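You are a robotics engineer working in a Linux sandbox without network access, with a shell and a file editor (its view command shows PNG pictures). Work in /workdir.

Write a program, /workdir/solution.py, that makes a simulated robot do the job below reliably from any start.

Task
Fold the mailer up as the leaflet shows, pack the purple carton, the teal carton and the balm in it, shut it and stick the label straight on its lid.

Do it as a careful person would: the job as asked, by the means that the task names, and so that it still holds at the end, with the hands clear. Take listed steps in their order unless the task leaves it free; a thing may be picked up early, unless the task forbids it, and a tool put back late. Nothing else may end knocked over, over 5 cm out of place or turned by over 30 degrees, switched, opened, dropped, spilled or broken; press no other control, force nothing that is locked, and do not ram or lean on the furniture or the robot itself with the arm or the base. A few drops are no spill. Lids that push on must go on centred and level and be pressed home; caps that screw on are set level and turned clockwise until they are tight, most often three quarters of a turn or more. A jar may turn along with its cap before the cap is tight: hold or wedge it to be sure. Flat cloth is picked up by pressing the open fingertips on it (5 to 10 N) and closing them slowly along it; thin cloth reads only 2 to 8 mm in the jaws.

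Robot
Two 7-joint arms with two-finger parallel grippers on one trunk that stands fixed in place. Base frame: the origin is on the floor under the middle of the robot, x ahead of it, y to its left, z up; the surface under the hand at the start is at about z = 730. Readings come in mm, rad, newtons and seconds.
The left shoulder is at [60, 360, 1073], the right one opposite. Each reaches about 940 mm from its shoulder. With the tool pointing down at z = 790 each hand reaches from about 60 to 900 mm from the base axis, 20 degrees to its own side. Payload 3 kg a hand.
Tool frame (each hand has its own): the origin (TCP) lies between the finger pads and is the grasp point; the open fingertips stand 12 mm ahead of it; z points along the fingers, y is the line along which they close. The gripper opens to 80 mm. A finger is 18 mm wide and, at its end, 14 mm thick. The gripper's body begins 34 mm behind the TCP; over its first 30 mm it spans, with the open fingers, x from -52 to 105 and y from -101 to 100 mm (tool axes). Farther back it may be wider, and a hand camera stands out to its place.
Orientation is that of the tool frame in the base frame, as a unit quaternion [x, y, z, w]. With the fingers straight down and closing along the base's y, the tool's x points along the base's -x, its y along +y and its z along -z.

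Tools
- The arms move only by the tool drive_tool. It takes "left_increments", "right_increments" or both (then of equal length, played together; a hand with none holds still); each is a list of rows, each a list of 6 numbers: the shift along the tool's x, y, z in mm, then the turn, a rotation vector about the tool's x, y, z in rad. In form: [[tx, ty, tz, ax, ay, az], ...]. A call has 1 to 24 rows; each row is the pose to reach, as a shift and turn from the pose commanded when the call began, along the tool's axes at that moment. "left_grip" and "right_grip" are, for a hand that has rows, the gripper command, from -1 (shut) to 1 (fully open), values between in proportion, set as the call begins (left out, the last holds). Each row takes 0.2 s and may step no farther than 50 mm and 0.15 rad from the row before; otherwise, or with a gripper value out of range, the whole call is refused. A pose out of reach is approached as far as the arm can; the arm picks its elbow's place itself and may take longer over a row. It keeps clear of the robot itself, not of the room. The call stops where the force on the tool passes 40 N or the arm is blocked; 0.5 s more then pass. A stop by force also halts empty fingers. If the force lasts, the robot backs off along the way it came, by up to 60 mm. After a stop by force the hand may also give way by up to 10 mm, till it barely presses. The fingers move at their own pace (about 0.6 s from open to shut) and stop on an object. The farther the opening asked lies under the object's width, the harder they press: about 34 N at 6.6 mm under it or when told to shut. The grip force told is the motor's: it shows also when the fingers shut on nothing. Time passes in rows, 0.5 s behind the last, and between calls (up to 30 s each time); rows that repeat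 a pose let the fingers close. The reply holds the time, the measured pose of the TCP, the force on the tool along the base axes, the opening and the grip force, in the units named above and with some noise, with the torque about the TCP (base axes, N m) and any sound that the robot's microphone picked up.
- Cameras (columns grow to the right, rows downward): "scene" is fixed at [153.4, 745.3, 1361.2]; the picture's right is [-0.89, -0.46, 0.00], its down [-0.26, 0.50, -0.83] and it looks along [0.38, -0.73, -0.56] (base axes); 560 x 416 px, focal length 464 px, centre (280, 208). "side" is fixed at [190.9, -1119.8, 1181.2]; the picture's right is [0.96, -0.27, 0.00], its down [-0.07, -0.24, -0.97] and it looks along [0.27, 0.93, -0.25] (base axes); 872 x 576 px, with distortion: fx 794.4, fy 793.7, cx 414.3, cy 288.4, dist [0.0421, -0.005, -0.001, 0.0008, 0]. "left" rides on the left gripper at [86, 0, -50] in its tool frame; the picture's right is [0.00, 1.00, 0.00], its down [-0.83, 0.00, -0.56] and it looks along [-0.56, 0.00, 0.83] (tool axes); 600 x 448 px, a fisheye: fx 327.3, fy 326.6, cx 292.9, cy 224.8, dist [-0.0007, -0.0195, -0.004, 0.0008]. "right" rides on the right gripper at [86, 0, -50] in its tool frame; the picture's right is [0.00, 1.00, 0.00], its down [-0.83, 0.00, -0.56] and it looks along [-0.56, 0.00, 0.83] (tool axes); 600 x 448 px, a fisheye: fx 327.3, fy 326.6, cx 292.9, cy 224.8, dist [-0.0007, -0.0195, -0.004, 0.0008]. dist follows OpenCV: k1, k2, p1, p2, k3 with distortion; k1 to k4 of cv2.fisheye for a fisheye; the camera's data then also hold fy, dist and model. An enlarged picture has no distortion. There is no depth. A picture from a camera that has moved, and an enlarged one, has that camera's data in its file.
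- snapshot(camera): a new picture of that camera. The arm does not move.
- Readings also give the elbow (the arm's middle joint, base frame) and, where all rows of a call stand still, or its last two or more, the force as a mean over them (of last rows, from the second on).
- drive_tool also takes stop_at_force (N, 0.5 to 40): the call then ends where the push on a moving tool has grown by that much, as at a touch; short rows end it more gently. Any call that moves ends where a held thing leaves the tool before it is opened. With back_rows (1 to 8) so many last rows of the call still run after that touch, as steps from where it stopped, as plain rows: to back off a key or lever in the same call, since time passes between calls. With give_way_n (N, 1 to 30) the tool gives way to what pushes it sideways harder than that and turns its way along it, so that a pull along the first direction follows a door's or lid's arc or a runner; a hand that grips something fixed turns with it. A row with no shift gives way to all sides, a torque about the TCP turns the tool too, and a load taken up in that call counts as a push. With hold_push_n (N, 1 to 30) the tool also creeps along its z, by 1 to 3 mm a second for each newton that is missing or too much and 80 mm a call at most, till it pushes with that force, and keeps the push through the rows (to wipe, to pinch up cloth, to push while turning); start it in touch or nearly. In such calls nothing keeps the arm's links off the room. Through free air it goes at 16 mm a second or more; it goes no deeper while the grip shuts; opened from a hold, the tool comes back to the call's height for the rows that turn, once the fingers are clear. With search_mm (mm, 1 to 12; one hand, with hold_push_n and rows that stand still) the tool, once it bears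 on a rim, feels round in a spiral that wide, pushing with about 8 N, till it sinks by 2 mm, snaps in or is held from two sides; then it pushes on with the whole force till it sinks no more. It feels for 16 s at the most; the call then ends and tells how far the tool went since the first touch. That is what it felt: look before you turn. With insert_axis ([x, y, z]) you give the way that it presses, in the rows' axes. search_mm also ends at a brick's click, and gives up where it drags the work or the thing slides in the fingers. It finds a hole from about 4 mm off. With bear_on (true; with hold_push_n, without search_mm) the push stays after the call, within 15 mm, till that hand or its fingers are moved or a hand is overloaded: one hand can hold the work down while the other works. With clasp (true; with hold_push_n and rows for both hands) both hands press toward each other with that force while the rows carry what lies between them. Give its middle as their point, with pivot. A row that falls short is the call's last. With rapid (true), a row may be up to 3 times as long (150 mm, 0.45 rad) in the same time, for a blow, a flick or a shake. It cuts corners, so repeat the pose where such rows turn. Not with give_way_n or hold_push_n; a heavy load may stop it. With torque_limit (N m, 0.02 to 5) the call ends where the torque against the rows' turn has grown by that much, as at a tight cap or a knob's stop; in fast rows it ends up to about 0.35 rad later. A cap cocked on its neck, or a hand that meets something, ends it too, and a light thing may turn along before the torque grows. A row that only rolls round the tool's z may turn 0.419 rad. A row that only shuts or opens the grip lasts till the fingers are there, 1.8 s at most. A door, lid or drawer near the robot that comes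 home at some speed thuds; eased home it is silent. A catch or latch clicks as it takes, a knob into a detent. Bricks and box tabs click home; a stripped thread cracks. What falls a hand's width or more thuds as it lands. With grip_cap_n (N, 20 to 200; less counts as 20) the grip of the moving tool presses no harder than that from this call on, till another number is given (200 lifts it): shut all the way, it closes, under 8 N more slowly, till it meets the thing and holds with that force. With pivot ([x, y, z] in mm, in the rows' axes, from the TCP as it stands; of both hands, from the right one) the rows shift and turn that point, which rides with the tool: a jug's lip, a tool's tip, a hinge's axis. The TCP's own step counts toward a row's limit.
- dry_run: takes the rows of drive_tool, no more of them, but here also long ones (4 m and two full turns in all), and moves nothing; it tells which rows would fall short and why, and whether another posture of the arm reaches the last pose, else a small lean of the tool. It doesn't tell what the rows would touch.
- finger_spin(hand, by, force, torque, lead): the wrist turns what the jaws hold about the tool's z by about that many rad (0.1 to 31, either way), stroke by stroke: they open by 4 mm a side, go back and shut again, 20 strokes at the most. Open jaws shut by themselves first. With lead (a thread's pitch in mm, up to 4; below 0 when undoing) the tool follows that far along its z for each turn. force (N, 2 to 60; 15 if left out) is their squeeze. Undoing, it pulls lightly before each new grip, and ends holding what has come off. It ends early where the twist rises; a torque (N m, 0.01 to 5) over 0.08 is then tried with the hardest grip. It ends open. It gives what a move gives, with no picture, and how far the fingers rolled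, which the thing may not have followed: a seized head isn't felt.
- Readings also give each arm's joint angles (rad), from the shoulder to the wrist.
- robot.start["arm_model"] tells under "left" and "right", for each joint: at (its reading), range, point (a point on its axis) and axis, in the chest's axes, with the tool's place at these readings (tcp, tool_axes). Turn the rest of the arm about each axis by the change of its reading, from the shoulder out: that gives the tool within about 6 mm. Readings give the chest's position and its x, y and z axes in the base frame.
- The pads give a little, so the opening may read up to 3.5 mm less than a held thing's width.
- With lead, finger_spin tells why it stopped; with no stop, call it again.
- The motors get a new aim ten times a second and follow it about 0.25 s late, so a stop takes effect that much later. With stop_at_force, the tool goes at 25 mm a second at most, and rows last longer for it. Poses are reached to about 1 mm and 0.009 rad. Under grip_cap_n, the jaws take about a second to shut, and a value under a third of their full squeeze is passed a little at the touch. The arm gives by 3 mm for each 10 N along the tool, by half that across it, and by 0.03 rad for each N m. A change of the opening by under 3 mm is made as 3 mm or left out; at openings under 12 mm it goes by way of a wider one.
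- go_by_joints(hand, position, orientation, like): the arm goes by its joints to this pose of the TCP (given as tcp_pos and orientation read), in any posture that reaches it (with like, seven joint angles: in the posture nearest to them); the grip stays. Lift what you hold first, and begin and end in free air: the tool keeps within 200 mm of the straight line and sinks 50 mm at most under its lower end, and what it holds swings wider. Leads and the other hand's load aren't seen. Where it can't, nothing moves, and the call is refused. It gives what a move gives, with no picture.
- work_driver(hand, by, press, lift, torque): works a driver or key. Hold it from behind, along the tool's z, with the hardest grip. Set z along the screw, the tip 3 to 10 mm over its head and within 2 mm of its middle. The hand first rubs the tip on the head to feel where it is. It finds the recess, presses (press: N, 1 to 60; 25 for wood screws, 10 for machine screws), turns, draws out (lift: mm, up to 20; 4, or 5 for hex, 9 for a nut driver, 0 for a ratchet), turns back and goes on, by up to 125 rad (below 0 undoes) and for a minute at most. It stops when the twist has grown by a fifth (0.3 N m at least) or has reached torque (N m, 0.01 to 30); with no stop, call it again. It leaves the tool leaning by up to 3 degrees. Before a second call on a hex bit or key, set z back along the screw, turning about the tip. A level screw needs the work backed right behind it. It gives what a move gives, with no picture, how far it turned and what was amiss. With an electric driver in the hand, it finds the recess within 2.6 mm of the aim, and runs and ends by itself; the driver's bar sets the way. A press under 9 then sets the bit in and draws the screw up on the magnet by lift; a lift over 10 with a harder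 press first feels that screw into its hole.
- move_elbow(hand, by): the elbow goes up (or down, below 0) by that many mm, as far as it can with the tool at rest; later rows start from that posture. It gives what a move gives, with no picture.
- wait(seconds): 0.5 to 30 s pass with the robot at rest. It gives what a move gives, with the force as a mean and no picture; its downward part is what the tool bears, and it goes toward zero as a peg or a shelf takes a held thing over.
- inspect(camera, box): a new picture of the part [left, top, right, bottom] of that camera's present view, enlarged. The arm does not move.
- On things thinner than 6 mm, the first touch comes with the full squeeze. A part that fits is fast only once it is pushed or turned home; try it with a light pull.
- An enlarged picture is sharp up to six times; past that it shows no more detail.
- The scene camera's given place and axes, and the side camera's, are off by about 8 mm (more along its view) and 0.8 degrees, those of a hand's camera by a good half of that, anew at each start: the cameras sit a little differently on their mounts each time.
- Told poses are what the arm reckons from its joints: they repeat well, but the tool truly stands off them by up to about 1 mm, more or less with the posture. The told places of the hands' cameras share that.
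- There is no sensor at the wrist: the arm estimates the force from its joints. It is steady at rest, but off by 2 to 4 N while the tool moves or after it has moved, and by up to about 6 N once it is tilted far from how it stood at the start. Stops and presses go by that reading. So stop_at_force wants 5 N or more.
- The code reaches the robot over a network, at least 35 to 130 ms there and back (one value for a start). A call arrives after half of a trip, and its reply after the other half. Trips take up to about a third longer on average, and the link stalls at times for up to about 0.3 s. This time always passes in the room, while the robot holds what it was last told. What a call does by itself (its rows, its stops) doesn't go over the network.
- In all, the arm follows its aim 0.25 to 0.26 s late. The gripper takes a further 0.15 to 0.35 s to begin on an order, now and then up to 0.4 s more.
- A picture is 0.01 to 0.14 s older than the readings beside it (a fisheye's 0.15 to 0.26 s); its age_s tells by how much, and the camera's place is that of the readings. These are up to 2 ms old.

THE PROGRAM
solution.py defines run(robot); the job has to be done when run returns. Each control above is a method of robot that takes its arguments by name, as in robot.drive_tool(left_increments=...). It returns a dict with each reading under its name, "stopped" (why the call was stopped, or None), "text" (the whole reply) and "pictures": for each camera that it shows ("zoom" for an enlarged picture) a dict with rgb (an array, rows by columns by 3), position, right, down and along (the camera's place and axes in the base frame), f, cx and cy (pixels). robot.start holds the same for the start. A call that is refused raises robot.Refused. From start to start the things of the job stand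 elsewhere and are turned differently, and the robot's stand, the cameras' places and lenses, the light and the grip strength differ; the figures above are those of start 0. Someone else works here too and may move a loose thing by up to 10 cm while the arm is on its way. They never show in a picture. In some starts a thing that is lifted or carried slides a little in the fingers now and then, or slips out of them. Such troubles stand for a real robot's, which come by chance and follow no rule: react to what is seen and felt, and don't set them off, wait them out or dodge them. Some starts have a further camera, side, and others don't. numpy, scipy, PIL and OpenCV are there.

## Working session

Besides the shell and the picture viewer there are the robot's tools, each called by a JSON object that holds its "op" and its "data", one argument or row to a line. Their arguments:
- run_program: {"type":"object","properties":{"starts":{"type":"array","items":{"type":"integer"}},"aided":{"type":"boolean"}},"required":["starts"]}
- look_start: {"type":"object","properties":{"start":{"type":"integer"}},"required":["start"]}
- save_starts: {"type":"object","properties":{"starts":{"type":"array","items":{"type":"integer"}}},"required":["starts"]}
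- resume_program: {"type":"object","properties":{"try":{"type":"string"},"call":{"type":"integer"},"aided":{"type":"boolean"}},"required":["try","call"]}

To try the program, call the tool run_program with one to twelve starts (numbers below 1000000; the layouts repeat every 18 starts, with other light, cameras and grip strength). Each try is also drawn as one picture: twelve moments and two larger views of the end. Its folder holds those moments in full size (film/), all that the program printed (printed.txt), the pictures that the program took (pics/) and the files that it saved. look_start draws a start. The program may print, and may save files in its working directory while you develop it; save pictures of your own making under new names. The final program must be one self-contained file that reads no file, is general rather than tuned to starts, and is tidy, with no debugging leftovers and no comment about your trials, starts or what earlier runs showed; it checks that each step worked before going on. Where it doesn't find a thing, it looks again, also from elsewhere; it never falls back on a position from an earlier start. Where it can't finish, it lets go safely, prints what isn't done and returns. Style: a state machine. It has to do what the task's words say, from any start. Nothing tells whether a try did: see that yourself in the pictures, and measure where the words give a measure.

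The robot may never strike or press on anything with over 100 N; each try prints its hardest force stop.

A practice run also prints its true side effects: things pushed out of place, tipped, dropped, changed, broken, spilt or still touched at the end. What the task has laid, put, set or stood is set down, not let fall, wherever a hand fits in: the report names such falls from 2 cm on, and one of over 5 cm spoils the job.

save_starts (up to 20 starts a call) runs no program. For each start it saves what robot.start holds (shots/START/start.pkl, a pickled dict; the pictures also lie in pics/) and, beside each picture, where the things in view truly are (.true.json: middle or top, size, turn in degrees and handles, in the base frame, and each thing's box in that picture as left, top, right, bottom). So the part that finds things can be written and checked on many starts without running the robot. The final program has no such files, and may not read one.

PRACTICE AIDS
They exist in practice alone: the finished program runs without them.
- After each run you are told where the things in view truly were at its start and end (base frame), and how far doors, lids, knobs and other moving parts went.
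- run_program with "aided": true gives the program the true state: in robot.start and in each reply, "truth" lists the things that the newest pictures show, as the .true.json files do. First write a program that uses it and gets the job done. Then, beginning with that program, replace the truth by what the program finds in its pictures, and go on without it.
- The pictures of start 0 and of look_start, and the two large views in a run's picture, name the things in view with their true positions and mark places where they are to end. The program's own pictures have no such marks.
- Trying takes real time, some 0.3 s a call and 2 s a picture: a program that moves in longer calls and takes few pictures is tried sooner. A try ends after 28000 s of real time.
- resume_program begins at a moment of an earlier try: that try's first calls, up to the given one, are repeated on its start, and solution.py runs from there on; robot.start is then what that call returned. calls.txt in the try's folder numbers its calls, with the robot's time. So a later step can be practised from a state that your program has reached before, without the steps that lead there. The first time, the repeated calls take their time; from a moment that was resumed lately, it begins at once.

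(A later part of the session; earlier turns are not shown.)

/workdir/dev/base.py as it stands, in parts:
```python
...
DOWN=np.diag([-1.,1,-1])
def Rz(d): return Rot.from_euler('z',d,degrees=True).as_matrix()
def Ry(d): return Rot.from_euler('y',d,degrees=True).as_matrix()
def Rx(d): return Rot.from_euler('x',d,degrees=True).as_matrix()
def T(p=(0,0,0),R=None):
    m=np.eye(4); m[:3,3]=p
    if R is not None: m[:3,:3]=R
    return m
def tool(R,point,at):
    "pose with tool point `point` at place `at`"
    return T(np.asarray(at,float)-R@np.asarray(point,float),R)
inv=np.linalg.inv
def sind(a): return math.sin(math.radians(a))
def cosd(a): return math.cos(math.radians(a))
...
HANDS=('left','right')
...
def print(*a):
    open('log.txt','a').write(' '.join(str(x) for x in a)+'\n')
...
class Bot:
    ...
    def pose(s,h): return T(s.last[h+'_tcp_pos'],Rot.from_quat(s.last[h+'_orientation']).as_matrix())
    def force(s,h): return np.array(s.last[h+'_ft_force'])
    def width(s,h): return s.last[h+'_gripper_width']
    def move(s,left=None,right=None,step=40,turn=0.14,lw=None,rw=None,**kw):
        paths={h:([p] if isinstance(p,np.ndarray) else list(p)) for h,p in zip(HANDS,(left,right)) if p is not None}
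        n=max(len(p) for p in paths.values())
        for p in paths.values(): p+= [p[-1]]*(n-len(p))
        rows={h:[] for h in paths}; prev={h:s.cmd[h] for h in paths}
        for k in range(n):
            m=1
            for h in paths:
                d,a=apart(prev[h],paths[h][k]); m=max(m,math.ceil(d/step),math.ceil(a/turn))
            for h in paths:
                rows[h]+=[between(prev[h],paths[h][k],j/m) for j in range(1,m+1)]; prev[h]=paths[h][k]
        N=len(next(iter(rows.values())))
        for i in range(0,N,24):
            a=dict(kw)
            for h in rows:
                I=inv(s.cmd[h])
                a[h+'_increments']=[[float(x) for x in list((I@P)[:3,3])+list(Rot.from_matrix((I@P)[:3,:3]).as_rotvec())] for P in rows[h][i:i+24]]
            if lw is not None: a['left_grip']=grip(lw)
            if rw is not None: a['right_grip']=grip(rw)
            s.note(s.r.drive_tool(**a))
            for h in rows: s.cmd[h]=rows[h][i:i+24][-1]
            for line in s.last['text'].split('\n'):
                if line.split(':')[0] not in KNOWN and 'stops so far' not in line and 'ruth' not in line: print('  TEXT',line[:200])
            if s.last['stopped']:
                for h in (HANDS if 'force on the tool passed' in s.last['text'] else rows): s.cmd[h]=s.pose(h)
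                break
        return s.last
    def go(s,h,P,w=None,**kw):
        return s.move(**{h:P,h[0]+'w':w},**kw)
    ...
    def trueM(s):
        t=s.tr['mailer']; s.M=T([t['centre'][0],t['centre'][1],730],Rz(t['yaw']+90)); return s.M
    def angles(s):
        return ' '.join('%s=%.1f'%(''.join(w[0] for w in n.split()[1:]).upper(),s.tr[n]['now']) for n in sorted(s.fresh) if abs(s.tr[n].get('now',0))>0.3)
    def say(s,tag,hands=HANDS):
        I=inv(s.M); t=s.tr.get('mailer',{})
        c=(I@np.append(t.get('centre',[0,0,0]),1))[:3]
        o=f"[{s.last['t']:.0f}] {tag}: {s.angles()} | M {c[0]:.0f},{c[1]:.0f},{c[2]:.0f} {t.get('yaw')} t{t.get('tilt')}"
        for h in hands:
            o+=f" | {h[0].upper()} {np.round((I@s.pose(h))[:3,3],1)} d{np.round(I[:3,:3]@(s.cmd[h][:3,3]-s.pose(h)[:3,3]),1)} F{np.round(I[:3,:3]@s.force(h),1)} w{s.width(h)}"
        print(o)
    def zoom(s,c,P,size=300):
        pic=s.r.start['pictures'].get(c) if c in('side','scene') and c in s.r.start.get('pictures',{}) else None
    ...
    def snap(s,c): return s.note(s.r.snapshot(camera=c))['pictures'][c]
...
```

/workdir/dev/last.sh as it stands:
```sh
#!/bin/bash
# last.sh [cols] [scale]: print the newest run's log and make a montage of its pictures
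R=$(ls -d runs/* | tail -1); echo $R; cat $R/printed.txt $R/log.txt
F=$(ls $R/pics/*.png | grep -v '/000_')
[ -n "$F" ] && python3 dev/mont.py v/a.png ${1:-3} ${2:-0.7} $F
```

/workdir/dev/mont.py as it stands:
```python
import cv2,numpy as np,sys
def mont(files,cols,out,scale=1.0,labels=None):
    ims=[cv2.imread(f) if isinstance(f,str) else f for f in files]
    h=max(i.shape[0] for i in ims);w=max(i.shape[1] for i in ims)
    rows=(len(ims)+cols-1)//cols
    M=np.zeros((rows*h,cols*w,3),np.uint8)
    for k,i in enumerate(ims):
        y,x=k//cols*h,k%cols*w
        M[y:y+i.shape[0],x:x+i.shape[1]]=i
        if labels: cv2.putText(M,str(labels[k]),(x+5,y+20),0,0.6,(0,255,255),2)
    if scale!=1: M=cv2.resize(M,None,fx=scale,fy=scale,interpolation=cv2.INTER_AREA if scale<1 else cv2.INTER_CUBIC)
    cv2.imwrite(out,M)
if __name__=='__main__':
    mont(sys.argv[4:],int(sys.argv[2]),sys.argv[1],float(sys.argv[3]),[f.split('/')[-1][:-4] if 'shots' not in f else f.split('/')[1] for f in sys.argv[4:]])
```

```bash
cd /workdir; dev/last.sh 2 0.8
```

```text
runs/021_start0
[18] lean20:  | M -0,0,1 -92.0 t0 | L [182.6 24.3 330.2] d[0.5 0.0 -0.2] F[0.3 -0.6 0.6] w79.8 | R [-10.5 0.8 17.4] d[-0.1 -0.8 -6.5] F[-4.1 -4.2 15.5] w79.6
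  TEXT left_mean force: [-2.91, -0.31, 4.06]
  TEXT right_mean force: [-5.1, -3.43, 15.98]
  TEXT left_mean force: [-1.8, 1.92, 4.47]
  TEXT right_mean force: [-5.22, -3.32, 15.98]
[52] lean20 stops 0:  | M -1,-0,1 -92.0 t0 | L [265.5 0.2 14.4] d[0.6 -0.2 -0.6] F[-2.4 2.1 4.1] w79.6 | R [-9.9 1.2 17.5] d[1.3 -2.1 -6.6] F[-5.2 -3.5 16.0] w79.3
[58] alongU:  | M 1,0,1 -92.0 t0 | L [266.6 0.4 14.5] d[0.4 -0.4 -0.7] F[-0.7 1.7 3.1] w79.8 | R [0.0 7.3 16.8] d[-0.0 -0.5 -6.9] F[-2.4 -4.5 16.1] w79.6
[90] alongU stops 0: TF=0.5 | M -0,-0,1 -92.0 t0 | L [265.1 0.3 14.4] d[1.0 -0.3 -0.6] F[-1.9 1.1 4.2] w79.6 | R [2.1 6.8 16.6] d[1.0 -0.9 -6.7] F[-4.1 -3.0 14.7] w79.3
[95] light: TF=0.5 | M -0,-0,1 -92.0 t0 | L [265.3 0.5 14.4] d[0.7 -0.5 -0.6] F[-1.9 0.4 4.5] w79.6 | R [-10.7 0.0 17.6] d[0.1 -0.0 -4.2] F[-0.9 -4.7 13.0] w79.6
  TEXT stopped in row 4 (right hand): the force on the tool passed its limit at 40 N (the readings are from after the stop); the commanded pose is now the measured one
[104] stop: TF=0.5 | M -2,-0,2 -92.0 t0 | L [260.8 0.0 14.4] d[0.0 0.0 0.0] F[-0.0 0.4 0.0] w79.8 | R [-9.2 0.7 17.4] d[0.0 0.0 0.0] F[1.0 0.1 1.4] w79.6
[126] light stops 1: TF=0.4 | M -0,0,1 -92.0 t0 | L [265.8 0.1 14.5] d[0.3 -0.1 -0.7] F[-0.6 -0.1 2.0] w79.8 | R [-9.2 0.3 17.5] d[1.6 -1.2 -4.1] F[-3.4 -0.6 8.9] w79.3
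[130] closed: TF=0.4 | M -0,1,1 -92.0 t0 | L [265.8 0.2 14.5] d[0.3 -0.2 -0.7] F[1.0 -0.7 0.1] w79.8 | R [-14.5 0.5 15.3] d[-0.5 -0.5 -6.8] F[-1.3 -4.0 13.1] w0.0
  TEXT left_mean force: [-0.69, 0.24, 0.88]
  TEXT right_mean force: [-2.41, -4.15, 13.48]
  TEXT left_mean force: [-0.5, -0.57, 2.14]
  TEXT right_mean force: [-2.45, -4.02, 13.39]
  TEXT left_mean force: [0.71, 1.24, 0.77]
  TEXT right_mean force: [-2.53, -4.01, 13.32]
[162] closed stops 0: TF=1.0 | M 0,0,1 -91.0 t0 | L [266.0 0.1 14.3] d[0.0 -0.1 -0.5] F[-1.4 2.1 3.8] w79.8 | R [-15.0 0.3 15.3] d[0.0 -1.1 -6.8] F[-2.4 -3.8 13.3] w0.0
[165] w60: TF=1.0 | M 1,1,1 -91.0 t0 | L [267.0 0.3 14.3] d[0.0 -0.2 -0.5] F[-0.6 1.5 3.1] w79.8 | R [-14.8 0.9 15.5] d[-0.2 -0.9 -7.0] F[-4.5 -3.9 15.9] w60.3
  TEXT left_mean force: [0.23, 0.38, 1.06]
  TEXT right_mean force: [-4.47, -3.23, 15.36]
  TEXT left_mean force: [-0.28, 1.83, 1.39]
  TEXT right_mean force: [-4.44, -2.98, 15.24]
  TEXT left_mean force: [0.49, 0.6, 2.49]
  TEXT right_mean force: [-4.38, -2.68, 15.13]
  TEXT left_mean force: [-0.87, 1.42, 2.43]
  TEXT right_mean force: [-4.26, -2.59, 15.17]
[197] w60 stops 0: TF=1.0 | M -0,0,1 -91.0 t0 | L [265.8 0.5 14.4] d[0.3 -0.5 -0.6] F[0.3 2.2 2.1] w79.8 | R [-15.7 0.2 15.5] d[-0.3 -1.2 -7.0] F[-4.2 -2.6 15.1] w60.3
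```

```bash
cd /workdir; sed -i "s/and 'ruth' not in line/and 'ruth' not in line and 'mean force' not in line/" dev/base.py; cat dev/base.py > solution.py; cat >> solution.py <<'E'
def run(robot):
    b=Bot(robot); M=b.trueM()
    # right hand: plain drags, no other hand on the blank
    h='right'
    cfgs={'flat80':(DOWN,[0,0,12],80),'lean10':(Ry(-10)@DOWN,[9,0,12],80),'padedge':(Rx(-10)@DOWN,[0,0,12],0),'flat0':(DOWN,[0,0,12],0)}
    for name,(R,p,w) in cfgs.items():
        M=b.trueM()
        P=lambda u,z: M@tool(R,p,[u,0,z])
        b.go(h,P(0,20),w); b.say(name+' free',[h])
        b.go(h,P(0,-4),step=5); b.say(name+' press',[h])
        for u in (2,4,6,10,20,30,20,10,0):
            b.go(h,P(u,-4),step=2); b.say('u%d'%u,[h])
        b.go(h,P(0,20))
    # slide on the bare mat
    for name,(R,p,w) in cfgs.items():
        P=lambda u,z: M@tool(R,p,[u+120,-220,z])
        b.go(h,P(0,100),w);b.go(h,P(0,20))
        b.go(h,P(0,-7),step=5); b.say(name+' mat',[h])
        for u in (10,20,10,0):
            b.go(h,P(u,-7),step=2); b.say('u%d'%u,[h])
        b.go(h,P(0,100))
        if name=='lean10': break
E
```

```text
(no output)
```

{"op": "resume_program", "data": {
  "try": "016_start0",
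  "call": 7,
  "aided": true
}}

```text
start 0: the program ran to its end; ended at 102 s after 64 calls; force stops 4, the hardest at 40 N; side effects: none; picture: runs/022_start0/film.png
truly, at the start (base frame, mm): mailer middle [529.0, 147.0, 731.0], turned -106.0 degrees; purple carton middle [774.0, -134.0, 749.0], turned -12.0 degrees; mailer inside top [533.0, 146.0, 733.0], turned -106.0 degrees; teal carton middle [760.0, -189.0, 749.0], turned -15.0 degrees; balm middle [746.0, -244.0, 747.0], turned -18.0 degrees; label middle [410.0, -187.0, 805.0], turned -76.0 degrees; label feeder middle [447.0, -178.0, 767.0], turned -76.0 degrees; swatch stick middle [624.0, -368.0, 748.0], turned 89.0 degrees; swatch stick middle [658.0, -368.0, 748.0], turned 90.0 degrees; mailer front wall middle [440.0, 173.0, 731.0], turned to 0.0 degrees (shut 90.0, open 0.0); swatch stick middle [691.0, -368.0, 748.0], turned 91.0 degrees; mailer back wall middle [618.0, 121.0, 731.0], turned to -0.0 degrees (shut 90.0, open 0.0); mailer left outer wall middle [565.0, 272.0, 731.0], turned to 0.0 degrees (shut 90.0, open 0.0); mailer right outer wall middle [492.0, 23.0, 731.0], turned to 0.0 degrees (shut 90.0, open 0.0); mailer left front ear middle [475.0, 291.0, 731.0], turned to -0.0 degrees (shut 90.0, open 0.0); mailer right front ear middle [406.0, 56.0, 731.0], turned to -0.0 degrees (shut 90.0, open 0.0)
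truly, at the end (base frame, mm): mailer middle [469.0, 149.0, 732.0], turned -91.0 degrees; purple carton middle [774.0, -134.0, 749.0], turned -12.0 degrees; mailer inside top [473.0, 149.0, 733.0], turned -91.0 degrees; teal carton middle [760.0, -189.0, 749.0], turned -15.0 degrees; balm middle [746.0, -244.0, 747.0], turned -18.0 degrees; label middle [410.0, -187.0, 805.0], turned -76.0 degrees; mailer right back ear middle [559.0, 25.0, 732.0], turned to 0.0 degrees (shut 90.0, open 0.0); mailer right inner wall middle [466.0, -50.0, 732.0], turned to -0.0 degrees (shut 90.0, open 0.0); mailer right lid wing middle [653.0, 36.0, 732.0], turned to 0.0 degrees (shut 90.0, open 0.0); mailer right wall top middle [467.0, -16.0, 732.0], turned to 0.1 degrees (shut 90.0, open 0.0); label feeder middle [447.0, -178.0, 767.0], turned -76.0 degrees; mailer right outer wall middle [467.0, 19.0, 732.0], turned to 0.0 degrees (shut 90.0, open 0.0); goods board middle [760.0, -189.0, 733.0], turned -15.0 degrees; mailer back wall middle [562.0, 148.0, 732.0], turned to -0.0 degrees (shut 90.0, open 0.0); mailer lid middle [653.0, 147.0, 732.0], turned to -0.0 degrees (shut 90.0, open 0.0); mailer right front ear middle [375.0, 28.0, 732.0], turned to 0.0 degrees (shut 90.0, open 0.0)
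truly, parts that move: mailer front wall turns from 90 (shut) to 0 (open) degrees: 0 at the start, 0 to 0 on the way, 0 at the end; mailer back wall turns from 90 (shut) to 0 (open) degrees: -0 at the start, -0 to -0 on the way, -0 at the end; mailer left outer wall turns from 90 (shut) to 0 (open) degrees: 0 at the start, 0 to 0 on the way, 0 at the end; mailer right outer wall turns from 90 (shut) to 0 (open) degrees: 0 at the start, 0 to 0 on the way, 0 at the end; mailer left front ear turns from 90 (shut) to 0 (open) degrees: -0 at the start, -0 to -0 on the way, 0 at the end; mailer right front ear turns from 90 (shut) to 0 (open) degrees: -0 at the start, -0 to -0 on the way, 0 at the end; mailer right wall top turns from 90 (shut) to 0 (open) degrees: 0.1 at the start, 0.1 to 0.1 on the way, 0.1 at the end; mailer right inner wall turns from 90 (shut) to 0 (open) degrees: -0 at the start, -0 to -0 on the way, -0 at the end
```

```bash
cd /workdir; dev/last.sh 2 0.8
```

```text
runs/022_start0
[17] flat80 free:  | M -0,0,2 -92.0 t0 | R [-0.3 -0.2 31.8] d[0.3 0.2 0.2] F[0.0 -0.7 -0.1] w79.6
[19] flat80 press:  | M -0,1,1 -92.0 t0 | R [-0.0 1.0 15.3] d[0.0 -1.0 -7.3] F[-4.2 -4.5 17.0] w79.3
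[19] u2:  | M 1,1,1 -92.0 t0 | R [0.9 1.7 15.4] d[1.1 -1.7 -7.4] F[-6.2 -2.6 16.8] w79.6
[20] u4:  | M 3,2,1 -92.0 t0 | R [2.4 2.4 15.4] d[1.6 -2.4 -7.4] F[-6.4 -1.1 16.3] w79.6
[21] u6:  | M 5,2,1 -92.0 t0 | R [5.1 2.5 15.4] d[0.9 -2.5 -7.4] F[-5.7 0.2 16.8] w79.6
[22] u10:  | M 8,2,1 -92.0 t0 | R [8.7 2.3 15.4] d[1.3 -2.3 -7.4] F[-5.5 0.3 15.2] w79.6
[24] u20:  | M 18,3,1 -92.0 t0 | R [18.8 3.1 15.2] d[1.2 -3.1 -7.2] F[-6.6 -0.1 16.7] w79.6
  TEXT stopped in row 2 (right hand): the force on the tool passed its limit at 40 N (the readings are from after the stop); the commanded pose is now the measured one
[25] u30:  | M 18,3,1 -92.0 t0 | R [19.0 2.8 15.4] d[0.0 0.0 0.0] F[-0.2 -1.2 3.7] w79.6
[26] u20:  | M 18,3,1 -92.0 t0 | R [19.0 3.0 15.2] d[1.0 -3.0 -7.2] F[-6.1 -0.4 16.3] w79.3
[28] u10:  | M 14,1,1 -92.0 t0 | R [14.5 1.8 15.5] d[-4.5 -1.8 -7.5] F[5.2 1.7 10.7] w79.6
[29] u0:  | M 4,2,1 -92.0 t0 | R [4.2 1.8 15.5] d[-4.2 -1.8 -7.5] F[6.1 -1.2 14.0] w79.6
[31] lean10 free:  | M -0,-0,2 -92.0 t0 | R [6.9 0.2 33.6] d[-0.1 -0.2 -0.2] F[-1.3 -0.4 -1.1] w79.6
[33] lean10 press:  | M -0,-0,1 -92.0 t0 | R [7.2 0.9 16.6] d[-0.4 -0.9 -7.2] F[-2.4 -4.4 14.7] w79.8
[33] u2:  | M -0,-0,1 -92.0 t0 | R [7.7 1.3 16.6] d[1.1 -1.3 -7.2] F[-4.5 -3.7 15.3] w79.6
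[34] u4:  | M 2,1,1 -92.0 t0 | R [9.0 1.9 16.4] d[1.7 -1.9 -7.0] F[-5.5 -3.0 14.9] w79.6
[35] u6:  | M 4,1,1 -92.0 t0 | R [11.0 2.5 16.7] d[1.8 -2.5 -7.3] F[-5.5 -1.5 15.4] w79.6
[36] u10:  | M 7,2,1 -92.0 t0 | R [14.7 2.8 16.6] d[2.1 -2.8 -7.2] F[-4.6 0.0 13.9] w79.6
[38] u20:  | M 18,2,1 -92.0 t0 | R [25.2 2.7 16.7] d[1.6 -2.7 -7.3] F[-6.7 -1.7 13.3] w79.6
[40] u30:  | M 27,2,1 -92.0 t0 | R [34.9 2.9 16.8] d[1.9 -2.9 -7.4] F[-2.9 -1.0 11.2] w79.6
[41] u20:  | M 22,1,1 -92.0 t0 | R [29.7 1.3 16.9] d[-2.9 -1.3 -7.5] F[7.1 -0.9 13.5] w79.6
[43] u10:  | M 12,1,1 -91.0 t0 | R [19.7 1.4 16.8] d[-2.9 -1.4 -7.4] F[5.5 -0.6 12.0] w79.6
[44] u0:  | M 3,1,1 -91.0 t0 | R [9.9 1.2 16.9] d[-3.1 -1.2 -7.5] F[4.3 -3.5 15.0] w79.6
[47] padedge free:  | M 0,0,2 -91.0 t0 | R [-0.4 2.3 31.8] d[0.4 -0.2 0.0] F[0.6 -0.4 0.0] w0.0
[49] padedge press:  | M 1,1,1 -91.0 t0 | R [0.4 3.1 15.7] d[-0.4 -1.0 -7.9] F[-4.5 -5.7 18.9] w0.0
[49] u2:  | M 2,2,1 -91.0 t0 | R [1.7 4.4 15.7] d[0.3 -2.3 -7.9] F[-6.5 -4.6 18.3] w0.0
[50] u4:  | M 4,3,1 -91.0 t0 | R [3.3 5.0 15.9] d[0.7 -2.9 -8.1] F[-6.4 -2.8 16.7] w0.0
[51] u6:  | M 5,3,1 -91.0 t0 | R [4.8 5.5 15.6] d[1.2 -3.4 -7.8] F[-6.9 -1.6 17.1] w0.0
[52] u10:  | M 9,4,1 -91.0 t0 | R [8.8 5.7 15.8] d[1.2 -3.6 -8.0] F[-7.7 -0.4 15.6] w0.0
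[54] u20:  | M 19,4,1 -91.0 t0 | R [18.8 5.8 15.8] d[1.2 -3.7 -8.0] F[-6.0 -2.2 15.1] w0.0
[56] u30:  | M 29,5,1 -91.0 t0 | R [28.6 5.9 15.9] d[1.4 -3.8 -8.1] F[-6.9 -1.0 15.9] w0.0
[57] u20:  | M 24,2,1 -91.0 t0 | R [24.0 4.3 15.9] d[-4.0 -2.2 -8.1] F[4.3 -2.2 14.2] w0.0
[59] u10:  | M 15,2,1 -91.0 t0 | R [14.9 4.0 16.0] d[-4.9 -1.9 -8.2] F[6.2 -1.6 14.5] w0.0
[61] u0:  | M 5,2,1 -91.0 t0 | R [4.5 4.1 15.8] d[-4.5 -2.0 -8.0] F[5.6 -0.5 13.5] w0.0
[62] flat0 free:  | M 0,0,2 -91.0 t0 | R [0.1 0.7 32.7] d[-0.1 -0.7 -0.7] F[0.1 0.2 0.1] w0.0
[64] flat0 press:  | M -0,1,1 -91.0 t0 | R [0.8 1.0 15.2] d[-0.8 -1.0 -7.2] F[-2.0 -3.6 14.9] w0.0
[65] u2:  | M -0,1,1 -91.0 t0 | R [1.0 1.2 15.2] d[1.0 -1.2 -7.2] F[-3.7 -3.3 15.4] w0.0
[66] u4:  | M 2,2,1 -91.0 t0 | R [2.7 2.2 15.6] d[1.3 -2.2 -7.6] F[-4.2 -1.5 15.4] w0.0
[67] u6:  | M 3,2,1 -91.0 t0 | R [4.2 2.6 15.4] d[1.8 -2.6 -7.4] F[-6.2 -1.3 17.4] w0.0
[68] u10:  | M 7,3,1 -91.0 t0 | R [8.2 2.8 15.5] d[1.8 -2.8 -7.5] F[-5.9 -0.5 15.0] w0.0
[70] u20:  | M 17,3,1 -91.0 t0 | R [19.0 2.9 15.3] d[1.0 -2.9 -7.3] F[-6.3 -1.2 15.5] w0.0
[71] u30:  | M 25,3,1 -91.0 t0 | R [28.2 3.0 15.4] d[1.8 -3.0 -7.4] F[-4.9 0.1 14.0] w0.0
[73] u20:  | M 21,2,1 -91.0 t0 | R [24.4 1.5 15.5] d[-4.4 -1.5 -7.5] F[4.0 1.3 8.7] w0.0
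[75] u10:  | M 12,3,1 -91.0 t0 | R [14.0 1.5 15.3] d[-4.0 -1.5 -7.3] F[5.2 -2.4 12.7] w0.0
[76] u0:  | M 3,3,1 -91.0 t0 | R [4.2 1.7 15.4] d[-4.2 -1.7 -7.4] F[6.8 -2.1 14.2] w0.0
[82] flat80 mat:  | M 3,3,2 -91.0 t0 | R [120.4 -219.3 12.4] d[-0.4 -0.7 -7.4] F[-7.3 -4.9 15.6] w79.3
  TEXT stopped in row 5 (right hand): the force on the tool passed its limit at 40 N (the readings are from after the stop); the commanded pose is now the measured one
[83] u10:  | M 3,3,2 -91.0 t0 | R [122.9 -218.5 12.6] d[0.0 0.0 0.0] F[-1.5 -0.8 3.6] w79.6
[86] u20:  | M 3,3,2 -91.0 t0 | R [136.0 -217.0 12.4] d[4.0 -3.0 -7.4] F[-20.5 -6.6 29.4] w78.8
[88] u10:  | M 3,3,2 -91.0 t0 | R [136.6 -218.7 12.5] d[-6.6 -1.3 -7.5] F[10.7 -0.3 13.4] w79.3
[90] u0:  | M 3,3,2 -91.0 t0 | R [127.3 -220.1 12.6] d[-7.3 0.1 -7.6] F[12.7 -2.7 13.4] w79.6
  TEXT stopped in row 6 (right hand): the force on the tool passed its limit at 40 N (the readings are from after the stop); the commanded pose is now the measured one
[95] lean10 mat:  | M 3,3,2 -91.0 t0 | R [126.4 -219.9 13.8] d[0.0 0.0 0.0] F[0.1 -0.8 3.0] w79.6
[97] u10:  | M 3,3,2 -91.0 t0 | R [133.7 -217.1 14.0] d[3.1 -2.9 -7.6] F[-12.4 -2.6 19.2] w79.0
  TEXT stopped in row 5 (right hand): the force on the tool passed its limit at 40 N (the readings are from after the stop); the commanded pose is now the measured one
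[98] u20:  | M 3,3,2 -91.0 t0 | R [138.2 -218.3 13.9] d[0.0 0.0 0.0] F[0.2 -0.5 2.9] w79.6
[100] u10:  | M 3,3,2 -91.0 t0 | R [138.0 -217.4 14.1] d[-1.2 -2.6 -7.7] F[-2.4 0.8 17.4] w79.3
[101] u0:  | M 3,3,2 -91.0 t0 | R [133.9 -218.5 13.9] d[-7.2 -1.5 -7.5] F[12.7 -0.5 12.5] w79.6
```

```bash
cd /workdir; cat dev/base.py > solution.py; cat >> solution.py <<'E'
def run(robot):
    b=Bot(robot); M=b.trueM()
    h='right'
    b.go(h,M@T([120,-220,110],DOWN))
    for name,(R,p) in {'flat':(DOWN,[0,0,12]),'x10':(Ry(-10)@DOWN,[9,0,12]),'y5':(Rx(-5)@DOWN,None)}.items():
      for w in (80,60,0):
        for z in (-3.5,-6):
            q=p if p else [0,w/2+13.2,12]
            P=lambda u,z: M@tool(R,q,[u+120,-220,z])
            b.go(h,P(0,8),w); n=0; F=[]
            for u in (14,0,14,0):
                b.go(h,P(14-u,z),step=3) if (b.last['stopped'] or not F) else 0
                b.go(h,P(u,z),step=2); n+=bool(b.last['stopped']); F.append(b.force(h))
            print('RES',name,w,z,'stops',n,*F)
            b.go(h,P(0,8))
E
```

```text
(no output)
```

{"op": "resume_program", "data": {
  "try": "016_start0",
  "call": 7,
  "aided": true
}}

```text
start 0: the program ran to its end; ended at 260 s after 156 calls; force stops 48, the hardest at 90 N; side effects: none; picture: runs/023_start0/film.png
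truly, at the start (base frame, mm): mailer middle [529.0, 147.0, 731.0], turned -106.0 degrees; purple carton middle [774.0, -134.0, 749.0], turned -12.0 degrees; mailer inside top [533.0, 146.0, 733.0], turned -106.0 degrees; teal carton middle [760.0, -189.0, 749.0], turned -15.0 degrees; balm middle [746.0, -244.0, 747.0], turned -18.0 degrees; label middle [410.0, -187.0, 805.0], turned -76.0 degrees; label feeder middle [447.0, -178.0, 767.0], turned -76.0 degrees; swatch stick middle [624.0, -368.0, 748.0], turned 89.0 degrees; swatch stick middle [658.0, -368.0, 748.0], turned 90.0 degrees; mailer front wall middle [440.0, 173.0, 731.0], turned to 0.0 degrees (shut 90.0, open 0.0); swatch stick middle [691.0, -368.0, 748.0], turned 91.0 degrees; mailer back wall middle [618.0, 121.0, 731.0], turned to -0.0 degrees (shut 90.0, open 0.0); mailer left outer wall middle [565.0, 272.0, 731.0], turned to 0.0 degrees (shut 90.0, open 0.0); mailer right outer wall middle [492.0, 23.0, 731.0], turned to 0.0 degrees (shut 90.0, open 0.0); mailer left front ear middle [475.0, 291.0, 731.0], turned to -0.0 degrees (shut 90.0, open 0.0); mailer right front ear middle [406.0, 56.0, 731.0], turned to -0.0 degrees (shut 90.0, open 0.0)
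truly, at the end (base frame, mm): mailer middle [456.0, 142.0, 732.0], turned -92.0 degrees; purple carton middle [774.0, -134.0, 749.0], turned -12.0 degrees; mailer inside top [460.0, 142.0, 733.0], turned -92.0 degrees; teal carton middle [760.0, -189.0, 749.0], turned -15.0 degrees; balm middle [746.0, -244.0, 747.0], turned -18.0 degrees; label middle [412.0, -197.0, 805.0], turned -81.0 degrees; mailer right back ear middle [543.0, 17.0, 732.0], turned to 0.0 degrees (shut 90.0, open 0.0); mailer right inner wall middle [449.0, -57.0, 732.0], turned to -0.0 degrees (shut 90.0, open 0.0); mailer right lid wing middle [637.0, 25.0, 732.0], turned to 0.0 degrees (shut 90.0, open 0.0); mailer right wall top middle [450.0, -23.0, 732.0], turned to 0.1 degrees (shut 90.0, open 0.0); label feeder middle [449.0, -191.0, 767.0], turned -81.0 degrees; mailer right outer wall middle [451.0, 12.0, 731.0], turned to -0.0 degrees (shut 90.0, open 0.0); goods board middle [760.0, -189.0, 733.0], turned -15.0 degrees; mailer back wall middle [549.0, 139.0, 732.0], turned to 0.0 degrees (shut 90.0, open 0.0); mailer right front ear middle [360.0, 23.0, 732.0], turned to 0.0 degrees (shut 90.0, open 0.0); mailer lid middle [640.0, 136.0, 732.0], turned to -0.0 degrees (shut 90.0, open 0.0)
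truly, parts that move: mailer front wall turns from 90 (shut) to 0 (open) degrees: 0 at the start, 0 to 0 on the way, 0 at the end; mailer back wall turns from 90 (shut) to 0 (open) degrees: -0 at the start, -0 to -0 on the way, 0 at the end; mailer left outer wall turns from 90 (shut) to 0 (open) degrees: 0 at the start, 0 to 0 on the way, 0 at the end; mailer right outer wall turns from 90 (shut) to 0 (open) degrees: 0 at the start, 0 to 0 on the way, -0 at the end; mailer left front ear turns from 90 (shut) to 0 (open) degrees: -0 at the start, -0 to -0 on the way, -0 at the end; mailer right front ear turns from 90 (shut) to 0 (open) degrees: -0 at the start, -0 to -0 on the way, 0 at the end; mailer right wall top turns from 90 (shut) to 0 (open) degrees: 0.1 at the start, 0.1 to 0.1 on the way, 0.1 at the end; mailer right inner wall turns from 90 (shut) to 0 (open) degrees: -0 at the start, -0 to -0 on the way, -0 at the end
```

```bash
cd /workdir; dev/last.sh 2 0.8 | grep -v TEXT
```

```text
runs/023_start0
RES flat 80 -3.5 stops 2 [-0.6 0.7 1.1] [7.0 -2.5 8.2] [-0.9 -0.2 1.0] [5.4 -0.4 5.7]
RES flat 80 -6 stops 2 [0.0 0.4 1.5] [10.8 -2.1 11.2] [0.7 1.1 -0.2] [9.3 -1.6 10.8]
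RES flat 60 -3.5 stops 1 [-0.5 -0.6 0.4] [4.8 -1.2 5.2] [-11.1 -0.9 13.7] [6.3 0.2 6.6]
RES flat 60 -6 stops 2 [0.3 0.0 0.2] [9.6 1.5 10.5] [-0.3 -1.7 2.8] [10.7 -0.2 11.2]
RES flat 0 -3.5 stops 1 [-10.5 -0.7 12.7] [8.2 -2.3 8.1] [-1.1 -2.4 1.7] [5.3 -0.6 6.5]
RES flat 0 -6 stops 1 [-0.3 -2.4 2.8] [10.4 0.8 10.6] [-19.8 -1.1 21.2] [10.6 1.2 10.8]
RES x10 80 -3.5 stops 2 [-0.5 -1.5 -0.4] [4.6 -0.5 6.5] [0.1 -1.2 0.0] [6.1 -1.9 7.4]
RES x10 80 -6 stops 2 [0.3 0.0 2.5] [9.9 0.0 11.6] [0.6 -0.1 0.5] [10.6 -0.4 9.1]
RES x10 60 -3.5 stops 2 [1.4 0.4 0.9] [7.4 -0.1 7.0] [0.5 0.1 0.9] [4.6 -1.7 6.4]
RES x10 60 -6 stops 2 [-1.0 0.7 0.0] [2.8 1.2 13.2] [-1.0 0.0 1.9] [9.7 0.1 11.1]
RES x10 0 -3.5 stops 2 [0.3 -0.7 1.4] [6.6 -0.4 5.9] [-0.1 -0.1 1.3] [5.8 -0.1 6.0]
RES x10 0 -6 stops 2 [-2.1 -2.0 2.4] [8.2 -1.9 13.3] [-0.6 -1.2 1.1] [9.2 -1.6 10.5]
RES y5 80 -3.5 stops 1 [-1.6 0.9 1.1] [10.4 0.6 15.3] [-17.3 -0.4 25.4] [11.9 -0.1 16.4]
RES y5 80 -6 stops 2 [0.1 0.8 3.1] [14.2 1.0 17.7] [0.0 2.0 1.1] [13.9 0.7 15.8]
RES y5 60 -3.5 stops 2 [-2.1 -0.2 0.8] [14.4 -2.7 16.8] [-0.2 1.0 -0.1] [12.1 0.2 14.9]
RES y5 60 -6 stops 2 [-0.7 1.8 2.7] [14.5 0.9 17.2] [1.5 -0.5 0.7] [12.2 -1.5 17.3]
RES y5 0 -3.5 stops 0 [-13.0 -1.6 13.5] [6.0 -1.1 7.4] [-12.5 -0.5 12.4] [6.0 -0.9 6.5]
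RES y5 0 -6 stops 1 [-18.3 -1.6 18.0] [8.7 -1.7 9.3] [-0.9 -2.1 -0.3] [9.9 -1.5 10.1]
```

```bash
cd /workdir; cat > dev/clear.py <<'E'

# ---- practice only: clearance checks
def _panels():
    P={'base':(None,None,None,[(-61.5,-98.3),(61.5,-98.3),(61.5,98.3),(-61.5,98.3)])}
    rect=lambda a,b,c,d:[(a,c),(b,c),(b,d),(a,d)]
    P['front wall']=('base',(-61.5,0),(0,1),rect(-124,-61.5,-95,95))
    P['back wall']=('base',(61.5,0),(0,-1),rect(61.5,124,-95,95))
    P['lid']=('back wall',(124,0),(0,-1),rect(124,244,-87,87))
    P['tuck flap']=('lid',(244,0),(0,-1),[(244,-83),(285,-83),(300,-68),(300,68),(285,83),(244,83)])
    for s,n in((1,'left'),(-1,'right')):
        m=lambda pts:[(u,s*v) for u,v in pts]
        for k,w in((-1,'front'),(1,'back')):
            P[f'{n} {w} ear']=(w+' wall',(0,s*95),(s,0),m([(k*64,95),(k*121,95),(k*119,130),(k*106,152),(k*64,152)]))
        P[n+' lid wing']=('lid',(0,s*87),(s,0),m([(127,87),(238,87),(219,141),(178,141),(146,120)]))
        P[n+' outer wall']=('base',(0,s*98.4),(s,0),m(rect(-63,63,98.4,161)))
        P[n+' wall top']=(n+' outer wall',(0,s*161),(s,0),m(rect(-60,60,161,168)))
        P[n+' inner wall']=(n+' wall top',(0,s*168),(s,0),m([(-60,168),(60,168),(56.5,229.5),(-56.5,229.5)]))
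    return P
_P=_panels()
def _frames(ang):
    F={}
    for n,(par,pt,ax,_) in _P.items():
        if par is None: F[n]=np.eye(4); continue
        R=Rot.from_rotvec(np.radians(ang.get(n,0))*np.array([*ax,0.])).as_matrix()
        F[n]=F[par]@tool(R,[*pt,1.5],[*pt,1.5])
    return F
def _fill(poly,step=5):
    poly=np.array(poly,np.float32); lo,hi=poly.min(0),poly.max(0)
    pts=[(x,y) for x in np.arange(lo[0],hi[0],step*2) for y in np.arange(lo[1],hi[1],step*2) if cv2.pointPolygonTest(poly,(float(x),float(y)),False)>=0]
    for a,c in zip(poly,np.roll(poly,-1,0)):
        pts+=list(np.linspace(a,c,int(np.linalg.norm(a-c)/3)+2))
    return np.c_[np.array(pts),np.full(len(pts),1.5),np.ones(len(pts))]
_PP={n:_fill(p[3]) for n,p in _P.items()}
def _boxes(w):
    B={'body':[(-21,21,-98,98,-46,-34),(-31,31,-102,102,-85,-46),(-31,31,-70,70,-100,-85)],'box':[(-52,-30,-20,20,-78,-42)],
       'cam':[(78,105,-16,16,-74,-46),(30,80,-10,10,-85,-58)],'wrist':[(-44,44,-30,30,-270,-100),(-30,30,-44,44,-270,-100)]}
    B['finger']=[(-10.5,10.5,*sorted((s*w/2,s*(w/2+y))),z0,z1) for s in(1,-1) for y,z0,z1 in((18,-14,-5.5),(25,-34,-14))]
    B['tip']=[(-9,9,*sorted((s*w/2,s*(w/2+13.2))),-5.5,12) for s in(1,-1)]
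    return {k:np.array(v,float) for k,v in B.items()}
def _sd(pts,bx):
    c=(bx[:,0::2]+bx[:,1::2])/2; e=(bx[:,1::2]-bx[:,0::2])/2
    q=np.abs(pts[:,None,:3]-c)-e
    return (np.linalg.norm(np.maximum(q,0),axis=2)+np.minimum(q.max(2),0)).min()
def _edges(bx):
    o=[]
    for b in bx:
        for i in range(3):
            t=np.linspace(b[2*i],b[2*i+1],int((b[2*i+1]-b[2*i])/7)+2); j,k=(i+1)%3,(i+2)%3
            for a in b[2*j:2*j+2]:
                for c in b[2*k:2*k+2]:
                    p=np.ones((len(t),4)); p[:,i]=t; p[:,j]=a; p[:,k]=c; o.append(p)
    return np.vstack(o)
def hands_gap(A,wa,B,wb):
    if np.linalg.norm(A[:3,3]-B[:3,3])>480: return 999,''
    best=(999,'')
    for X,wx,Y,wy,f in((A,wa,B,wb,0),(B,wb,A,wa,1)):
        by=_boxes(wy); al=np.vstack(list(by.values()))
        for n,bx in _boxes(wx).items():
            p=_edges(bx)@(inv(Y)@X).T; d=_sd(p,al)
            if d<best[0]: m=min(by,key=lambda k:_sd(p,by[k])); best=(d,f'{m}/{n}' if f else f'{n}/{m}')
    return best
def card_gaps(H,w,ang,limit=4):
    F=_frames(ang); o=[]
    for part,bx in _boxes(w).items():
        if part=='tip': continue
        z=(_edges(bx)@H.T)[:,2].min()
        if z<limit: o.append(f'{part}/table {z:.0f}')
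        for n in _P:
            d=_sd(_PP[n]@(inv(H)@F[n]).T,bx)-1.5
            if d<limit: o.append(f'{part}/{n} {d:.0f}')
    return o
def _check(s):
    ang={n[7:]:t['now'] for n,t in s.tr.items() if 'now' in t and n.startswith('mailer ')}
    t=s.tr['mailer']; I=inv(T([t['centre'][0],t['centre'][1],730],Rz(t['yaw']+90)))
    o=[h[0].upper()+':'+x for h in HANDS if s.pose(h)[2,3]<1020 for x in card_gaps(I@s.pose(h),s.width(h),ang)]
    d,n=hands_gap(s.pose('left'),s.width('left'),s.pose('right'),s.width('right'))
    if d<15: o.append(f'HANDS {n} {d:.0f}')
    return ' !'+', '.join(o) if o else ''
Bot.check=_check
E
python3 - <<'E'
s=open('/workdir/dev/base.py').read()
s=s.replace("        print(o)\n","        print(o+(s.check() if hasattr(s,'check') else ''))\n")
s=s.replace("""d{np.round(I[:3,:3]@(s.cmd[h][:3,3]-s.pose(h)[:3,3]),1)} F{np.round(I[:3,:3]@s.force(h),1)} w{s.width(h)}""","""d{np.round(I[:3,:3]@(s.cmd[h][:3,3]-s.pose(h)[:3,3]),1)} F{np.round(I[:3,:3]@s.force(h)).astype(int)} w{s.width(h):.0f}""")
s=s.replace("""{np.round((I@s.pose(h))[:3,3],1)} d""","""{np.round((I@s.pose(h))[:3,3]).astype(int)} d""")
s=s.replace("'%s=%.1f'%(","'%s=%.0f'%(").replace("get('now',0))>0.3)","get('now',0))>1.5)")
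s+='''
def ori(yaw,du=0,dv=0): return Ry(du)@Rx(-dv)@Rz(yaw)@DOWN
SIDE={1:'left',-1:'right'}
'''
open('/workdir/dev/base.py','w').write(s)
E
cat > dev/mk.sh <<'E'
#!/bin/bash
# mk.sh: solution.py = helpers + stdin
cat dev/base.py dev/clear.py - > solution.py
E
chmod +x dev/mk.sh
dev/mk.sh <<'E'
def press(b,h,P,depth=6):
    "P: pose at which the fingertips just touch the card"
    sh=np.array([60,360 if h=='left' else -360])-P[:2,3]; sh/=np.linalg.norm(sh)
    b.go(h,T([0,0,6])@P)
    b.go(h,[P,T([*(sh*depth*0.3),-depth])@P],step=3)
def run(robot):
    b=Bot(robot); M=b.trueM()
    def two(M,z): return dict(left=M@tool(ori(-90),[0,0,12],[0,130,z]),right=M@tool(ori(90),[0,0,12],[0,-130,z]))
    b.move(**two(M,150),lw=40,rw=40)
    b.move(**two(M,10))
    b.move(**two(M,-1),step=3); b.say('hold')
    M2=T([436,140,730])
    b.move(**two(M2,-1),step=8,turn=0.03); b.say('dragged')
    b.move(**two(M2,100)); M=b.trueM(); print(M[:3,3],b.tr['mailer']['yaw'])
    for s in (1,-1):
        h,o=SIDE[s],SIDE[-s]
        M=b.trueM()
        H=M@tool(ori(90*s,0,-10*s),[9,0,12],[35,-s*52,3])
        w=60
        def L(a,pre): return M@tool(ori(0,0,s*(3+a*0.2)),[0,s*w/2,12],[85,s*(95+(57-pre)*cosd(a)+1.5*sind(a)),(57-pre)*sind(a)+0.3])
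        b.move(**{o:T([0,0,90])@H,h:T([0,0,90])@L(0,-6),o[0]+'w':80,h[0]+'w':w})
        if s==1: b.snap('scene')
        press(b,o,H); b.say('hold')
        b.go(h,T([0,0,8])@L(0,-6)); b.go(h,[L(0,-6),L(0,2.5)],step=3); b.say('in')
        b.go(h,[L(a,2.5) for a in range(5,50,5)],step=5); b.say('lifted')
        b.go(h,[L(a,2.5) for a in (40,35,30,25)]+[L(25,-6)],step=5); b.say('off')
        def P(a,r=50): return M@tool(ori(-90*s,0,s*np.interp(a,[20,90,170],[22,15,10])),[-9,0,12],[85,s*(95+r*cosd(a)+1.5*sind(a)),1.5+r*sind(a)-1.5*cosd(a)])
        b.go(h,[T([0,0,25])@L(25,-8),T([0,0,35])@P(8,70)],0); b.go(h,[P(8,66),P(9,52)],step=10); b.say('under')
        b.go(h,[P(a) for a in range(20,171,10)]); b.say('over')
        b.go(h,[P(a) for a in range(160,70,-10)]); b.say('released')
        b.move(**{h:T([0,0,70])@b.cmd[h],o:T([0,0,100])@H})
    b.snap('scene')
E
```

```text
(no output)
```

{"op": "run_program", "data": {
  "starts": [0],
  "aided": true
}}

```text
start 0: the program ran to its end; ended at 64 s after 31 calls; force stops 2, the hardest at 57 N; side effects: none; picture: runs/024_start0/film.png
truly, at the start (base frame, mm): mailer middle [529.0, 147.0, 731.0], turned -106.0 degrees; purple carton middle [774.0, -134.0, 749.0], turned -12.0 degrees; mailer inside top [533.0, 146.0, 733.0], turned -106.0 degrees; teal carton middle [760.0, -189.0, 749.0], turned -15.0 degrees; balm middle [746.0, -244.0, 747.0], turned -18.0 degrees; label middle [410.0, -187.0, 805.0], turned -76.0 degrees; label feeder middle [447.0, -178.0, 767.0], turned -76.0 degrees; swatch stick middle [624.0, -368.0, 748.0], turned 89.0 degrees; swatch stick middle [658.0, -368.0, 748.0], turned 90.0 degrees; mailer front wall middle [440.0, 173.0, 731.0], turned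 to 0.0 degrees (shut 90.0, open 0.0); swatch stick middle [691.0, -368.0, 748.0], turned 91.0 degrees; mailer back wall middle [618.0, 121.0, 731.0], turned to -0.0 degrees (shut 90.0, open 0.0); mailer left outer wall middle [565.0, 272.0, 731.0], turned to 0.0 degrees (shut 90.0, open 0.0); mailer right outer wall middle [492.0, 23.0, 731.0], turned to 0.0 degrees (shut 90.0, open 0.0); mailer left front ear middle [475.0, 291.0, 731.0], turned to -0.0 degrees (shut 90.0, open 0.0); mailer right front ear middle [406.0, 56.0, 731.0], turned to -0.0 degrees (shut 90.0, open 0.0)
truly, at the end (base frame, mm): mailer middle [448.0, 140.0, 731.0], turned -92.0 degrees; purple carton middle [774.0, -134.0, 749.0], turned -12.0 degrees; mailer inside top [452.0, 140.0, 733.0], turned -92.0 degrees; teal carton middle [760.0, -189.0, 749.0], turned -15.0 degrees; balm middle [746.0, -244.0, 747.0], turned -18.0 degrees; label middle [410.0, -187.0, 805.0], turned -76.0 degrees; mailer right back ear middle [534.0, 14.0, 735.0], turned to 6.6 degrees (shut 90.0, open 0.0); mailer back wall middle [541.0, 136.0, 731.0], turned to -0.0 degrees (shut 90.0, open 0.0); mailer left outer wall middle [453.0, 270.0, 732.0], turned to 0.0 degrees (shut 90.0, open 0.0); mailer left back ear middle [544.0, 258.0, 736.0], turned to 8.8 degrees (shut 90.0, open 0.0); mailer right outer wall middle [442.0, 10.0, 732.0], turned to 0.0 degrees (shut 90.0, open 0.0); mailer right wall top middle [441.0, -24.0, 732.0], turned to 0.1 degrees (shut 90.0, open 0.0); mailer right lid wing middle [628.0, 22.0, 732.0], turned to 0.0 degrees (shut 90.0, open 0.0); mailer left wall top middle [454.0, 305.0, 732.0], turned to 0.1 degrees (shut 90.0, open 0.0); mailer right inner wall middle [439.0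, -59.0, 732.0], turned to -0.0 degrees (shut 90.0, open 0.0); mailer front wall middle [355.0, 144.0, 732.0], turned to 0.0 degrees (shut 90.0, open 0.0)
truly, parts that move: mailer front wall turns from 90 (shut) to 0 (open) degrees: 0 at the start, 0 to 0 on the way, 0 at the end; mailer back wall turns from 90 (shut) to 0 (open) degrees: -0 at the start, -0 to -0 on the way, -0 at the end; mailer left outer wall turns from 90 (shut) to 0 (open) degrees: 0 at the start, 0 to 0 on the way, 0 at the end; mailer right outer wall turns from 90 (shut) to 0 (open) degrees: 0 at the start, 0 to 0 on the way, 0 at the end; mailer left front ear turns from 90 (shut) to 0 (open) degrees: -0 at the start, -0 to -0 on the way, 0 at the end; mailer right front ear turns from 90 (shut) to 0 (open) degrees: -0 at the start, -0 to -0 on the way, 0 at the end; mailer left wall top turns from 90 (shut) to 0 (open) degrees: 0 at the start, 0 to 0.1 on the way, 0.1 at the end; mailer right wall top turns from 90 (shut) to 0 (open) degrees: 0 at the start, 0 to 0.1 on the way, 0.1 at the end
```

```bash
cd /workdir; dev/last.sh 2 1
```

```text
runs/024_start0
[6] hold:  | M 0,0,1 -106.0 t0 | L [  0 129  15] d[0.2 0.6 -3.9] F[-3  1  9] w40 | R [   0 -130   15] d[-0.4 -0.3 -4.3] F[-2 -4 10] w40
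[10] dragged:  | M -76,-27,2 -92.0 t0 | L [-121   93   15] d[-2.0 -0.6 -4.0] F[4 2 9] w39 | R [ -50 -155   15] d[-2.1 -2.1 -4.2] F[ 2  3 11] w40
[447.0 142.0 730.0] -92.0
[17] hold:  | M -0,0,1 -92.0 t0 | L [ 84 128 104] d[0.7 0.3 0.1] F[0 1 0] w60 | R [ 35 -45  16] d[-1.6 -1.7 -6.1] F[-1  0 12] w80
[20] in:  | M 0,-1,1 -92.0 t0 | L [ 85 122  14] d[0.4 -1.4 -0.3] F[-1  5  2] w61 | R [ 35 -46  17] d[-1.6 -1.0 -6.4] F[-2 -1 12] w80
[23] lifted: LBE=7 | M 0,-1,1 -92.0 t0 | L [ 85 107  57] d[0.2 0.3 0.0] F[ 0  3 -1] w60 | R [ 35 -46  17] d[-1.4 -0.5 -6.3] F[-3 -1 12] w80
[25] off: LBE=7 | M 0,-1,1 -92.0 t0 | L [ 84 124  43] d[1.0 0.3 -0.3] F[-1  0  1] w60 | R [ 35 -46  17] d[-1.4 -0.5 -6.3] F[-3 -2 13] w80
[30] under: LBE=7 | M 0,-2,1 -92.0 t0 | L [ 85 162  17] d[-0.2 -2.9 -1.2] F[-3  8  2] w0 | R [ 35 -46  17] d[-1.5 -0.3 -6.4] F[-3 -3 13] w80
[34] over: LBE=9 | M 0,-2,1 -92.0 t0 | L [85 57 22] d[0.2 -0.2 0.4] F[-1  1  1] w0 | R [ 35 -46  17] d[-1.6 -0.3 -6.4] F[-3 -2 12] w80
[36] released: LBE=9 | M 0,-2,1 -92.0 t0 | L [ 84 116  60] d[0.7 1.0 -0.3] F[-3  2  0] w0 | R [ 35 -46  17] d[-1.6 -0.3 -6.4] F[-3 -4 13] w80
[44] hold: LBE=9 | M 0,0,1 -92.0 t0 | L [35 45 16] d[-1.4 1.0 -5.8] F[-2  0 15] w80 | R [  85 -129  104] d[0.2 -0.1 -0.6] F[0 1 0] w60
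[46] in: LBE=9 | M 0,0,1 -92.0 t0 | L [35 45 16] d[-1.4 1.0 -5.8] F[-2  0 15] w80 | R [  85 -123   14] d[-0.2 2.3 -0.2] F[ 0 -6  3] w61
[50] lifted: LBE=9 RBE=7 | M -0,1,1 -92.0 t0 | L [35 45 16] d[-1.3 0.6 -5.8] F[ 0  1 14] w80 | R [  85 -108   57] d[0.1 -0.1 -0.6] F[0 0 0] w60
[52] off: LBE=9 RBE=7 | M -0,1,1 -92.0 t0 | L [35 45 16] d[-1.3 0.6 -5.8] F[ 0  1 14] w80 | R [  85 -125   43] d[0.1 0.1 -0.1] F[-2  0  0] w60
  TEXT stopped in row 13 (right hand): the force on the tool passed its limit at 57 N (the readings are from after the stop); the commanded pose is now the measured one
  TEXT stopped in row 4 (right hand): the force on the tool passed its limit at 48 N (the readings are from after the stop); the commanded pose is now the measured one
[57] under: LBE=9 RBE=7 | M 1,0,1 -92.0 t0 | L [36 44 17] d[0.0 0.0 0.0] F[0 0 1] w80 | R [  85 -174   53] d[0.0 0.0 0.0] F[ 1 -2  0] w0
[61] over: LBE=9 RBE=7 | M 1,0,1 -92.0 t0 | L [35 46 16] d[1.1 -1.2 0.7] F[0 0 0] w80 | R [ 82 -54  25] d[3.2 -2.5 -3.3] F[-2 -1  0] w0
[63] released: LBE=9 RBE=7 | M 1,0,1 -92.0 t0 | L [35 46 16] d[1.2 -1.3 0.7] F[0 1 0] w80 | R [  82 -115   63] d[2.9 -2.6 -3.1] F[0 0 0] w0
```

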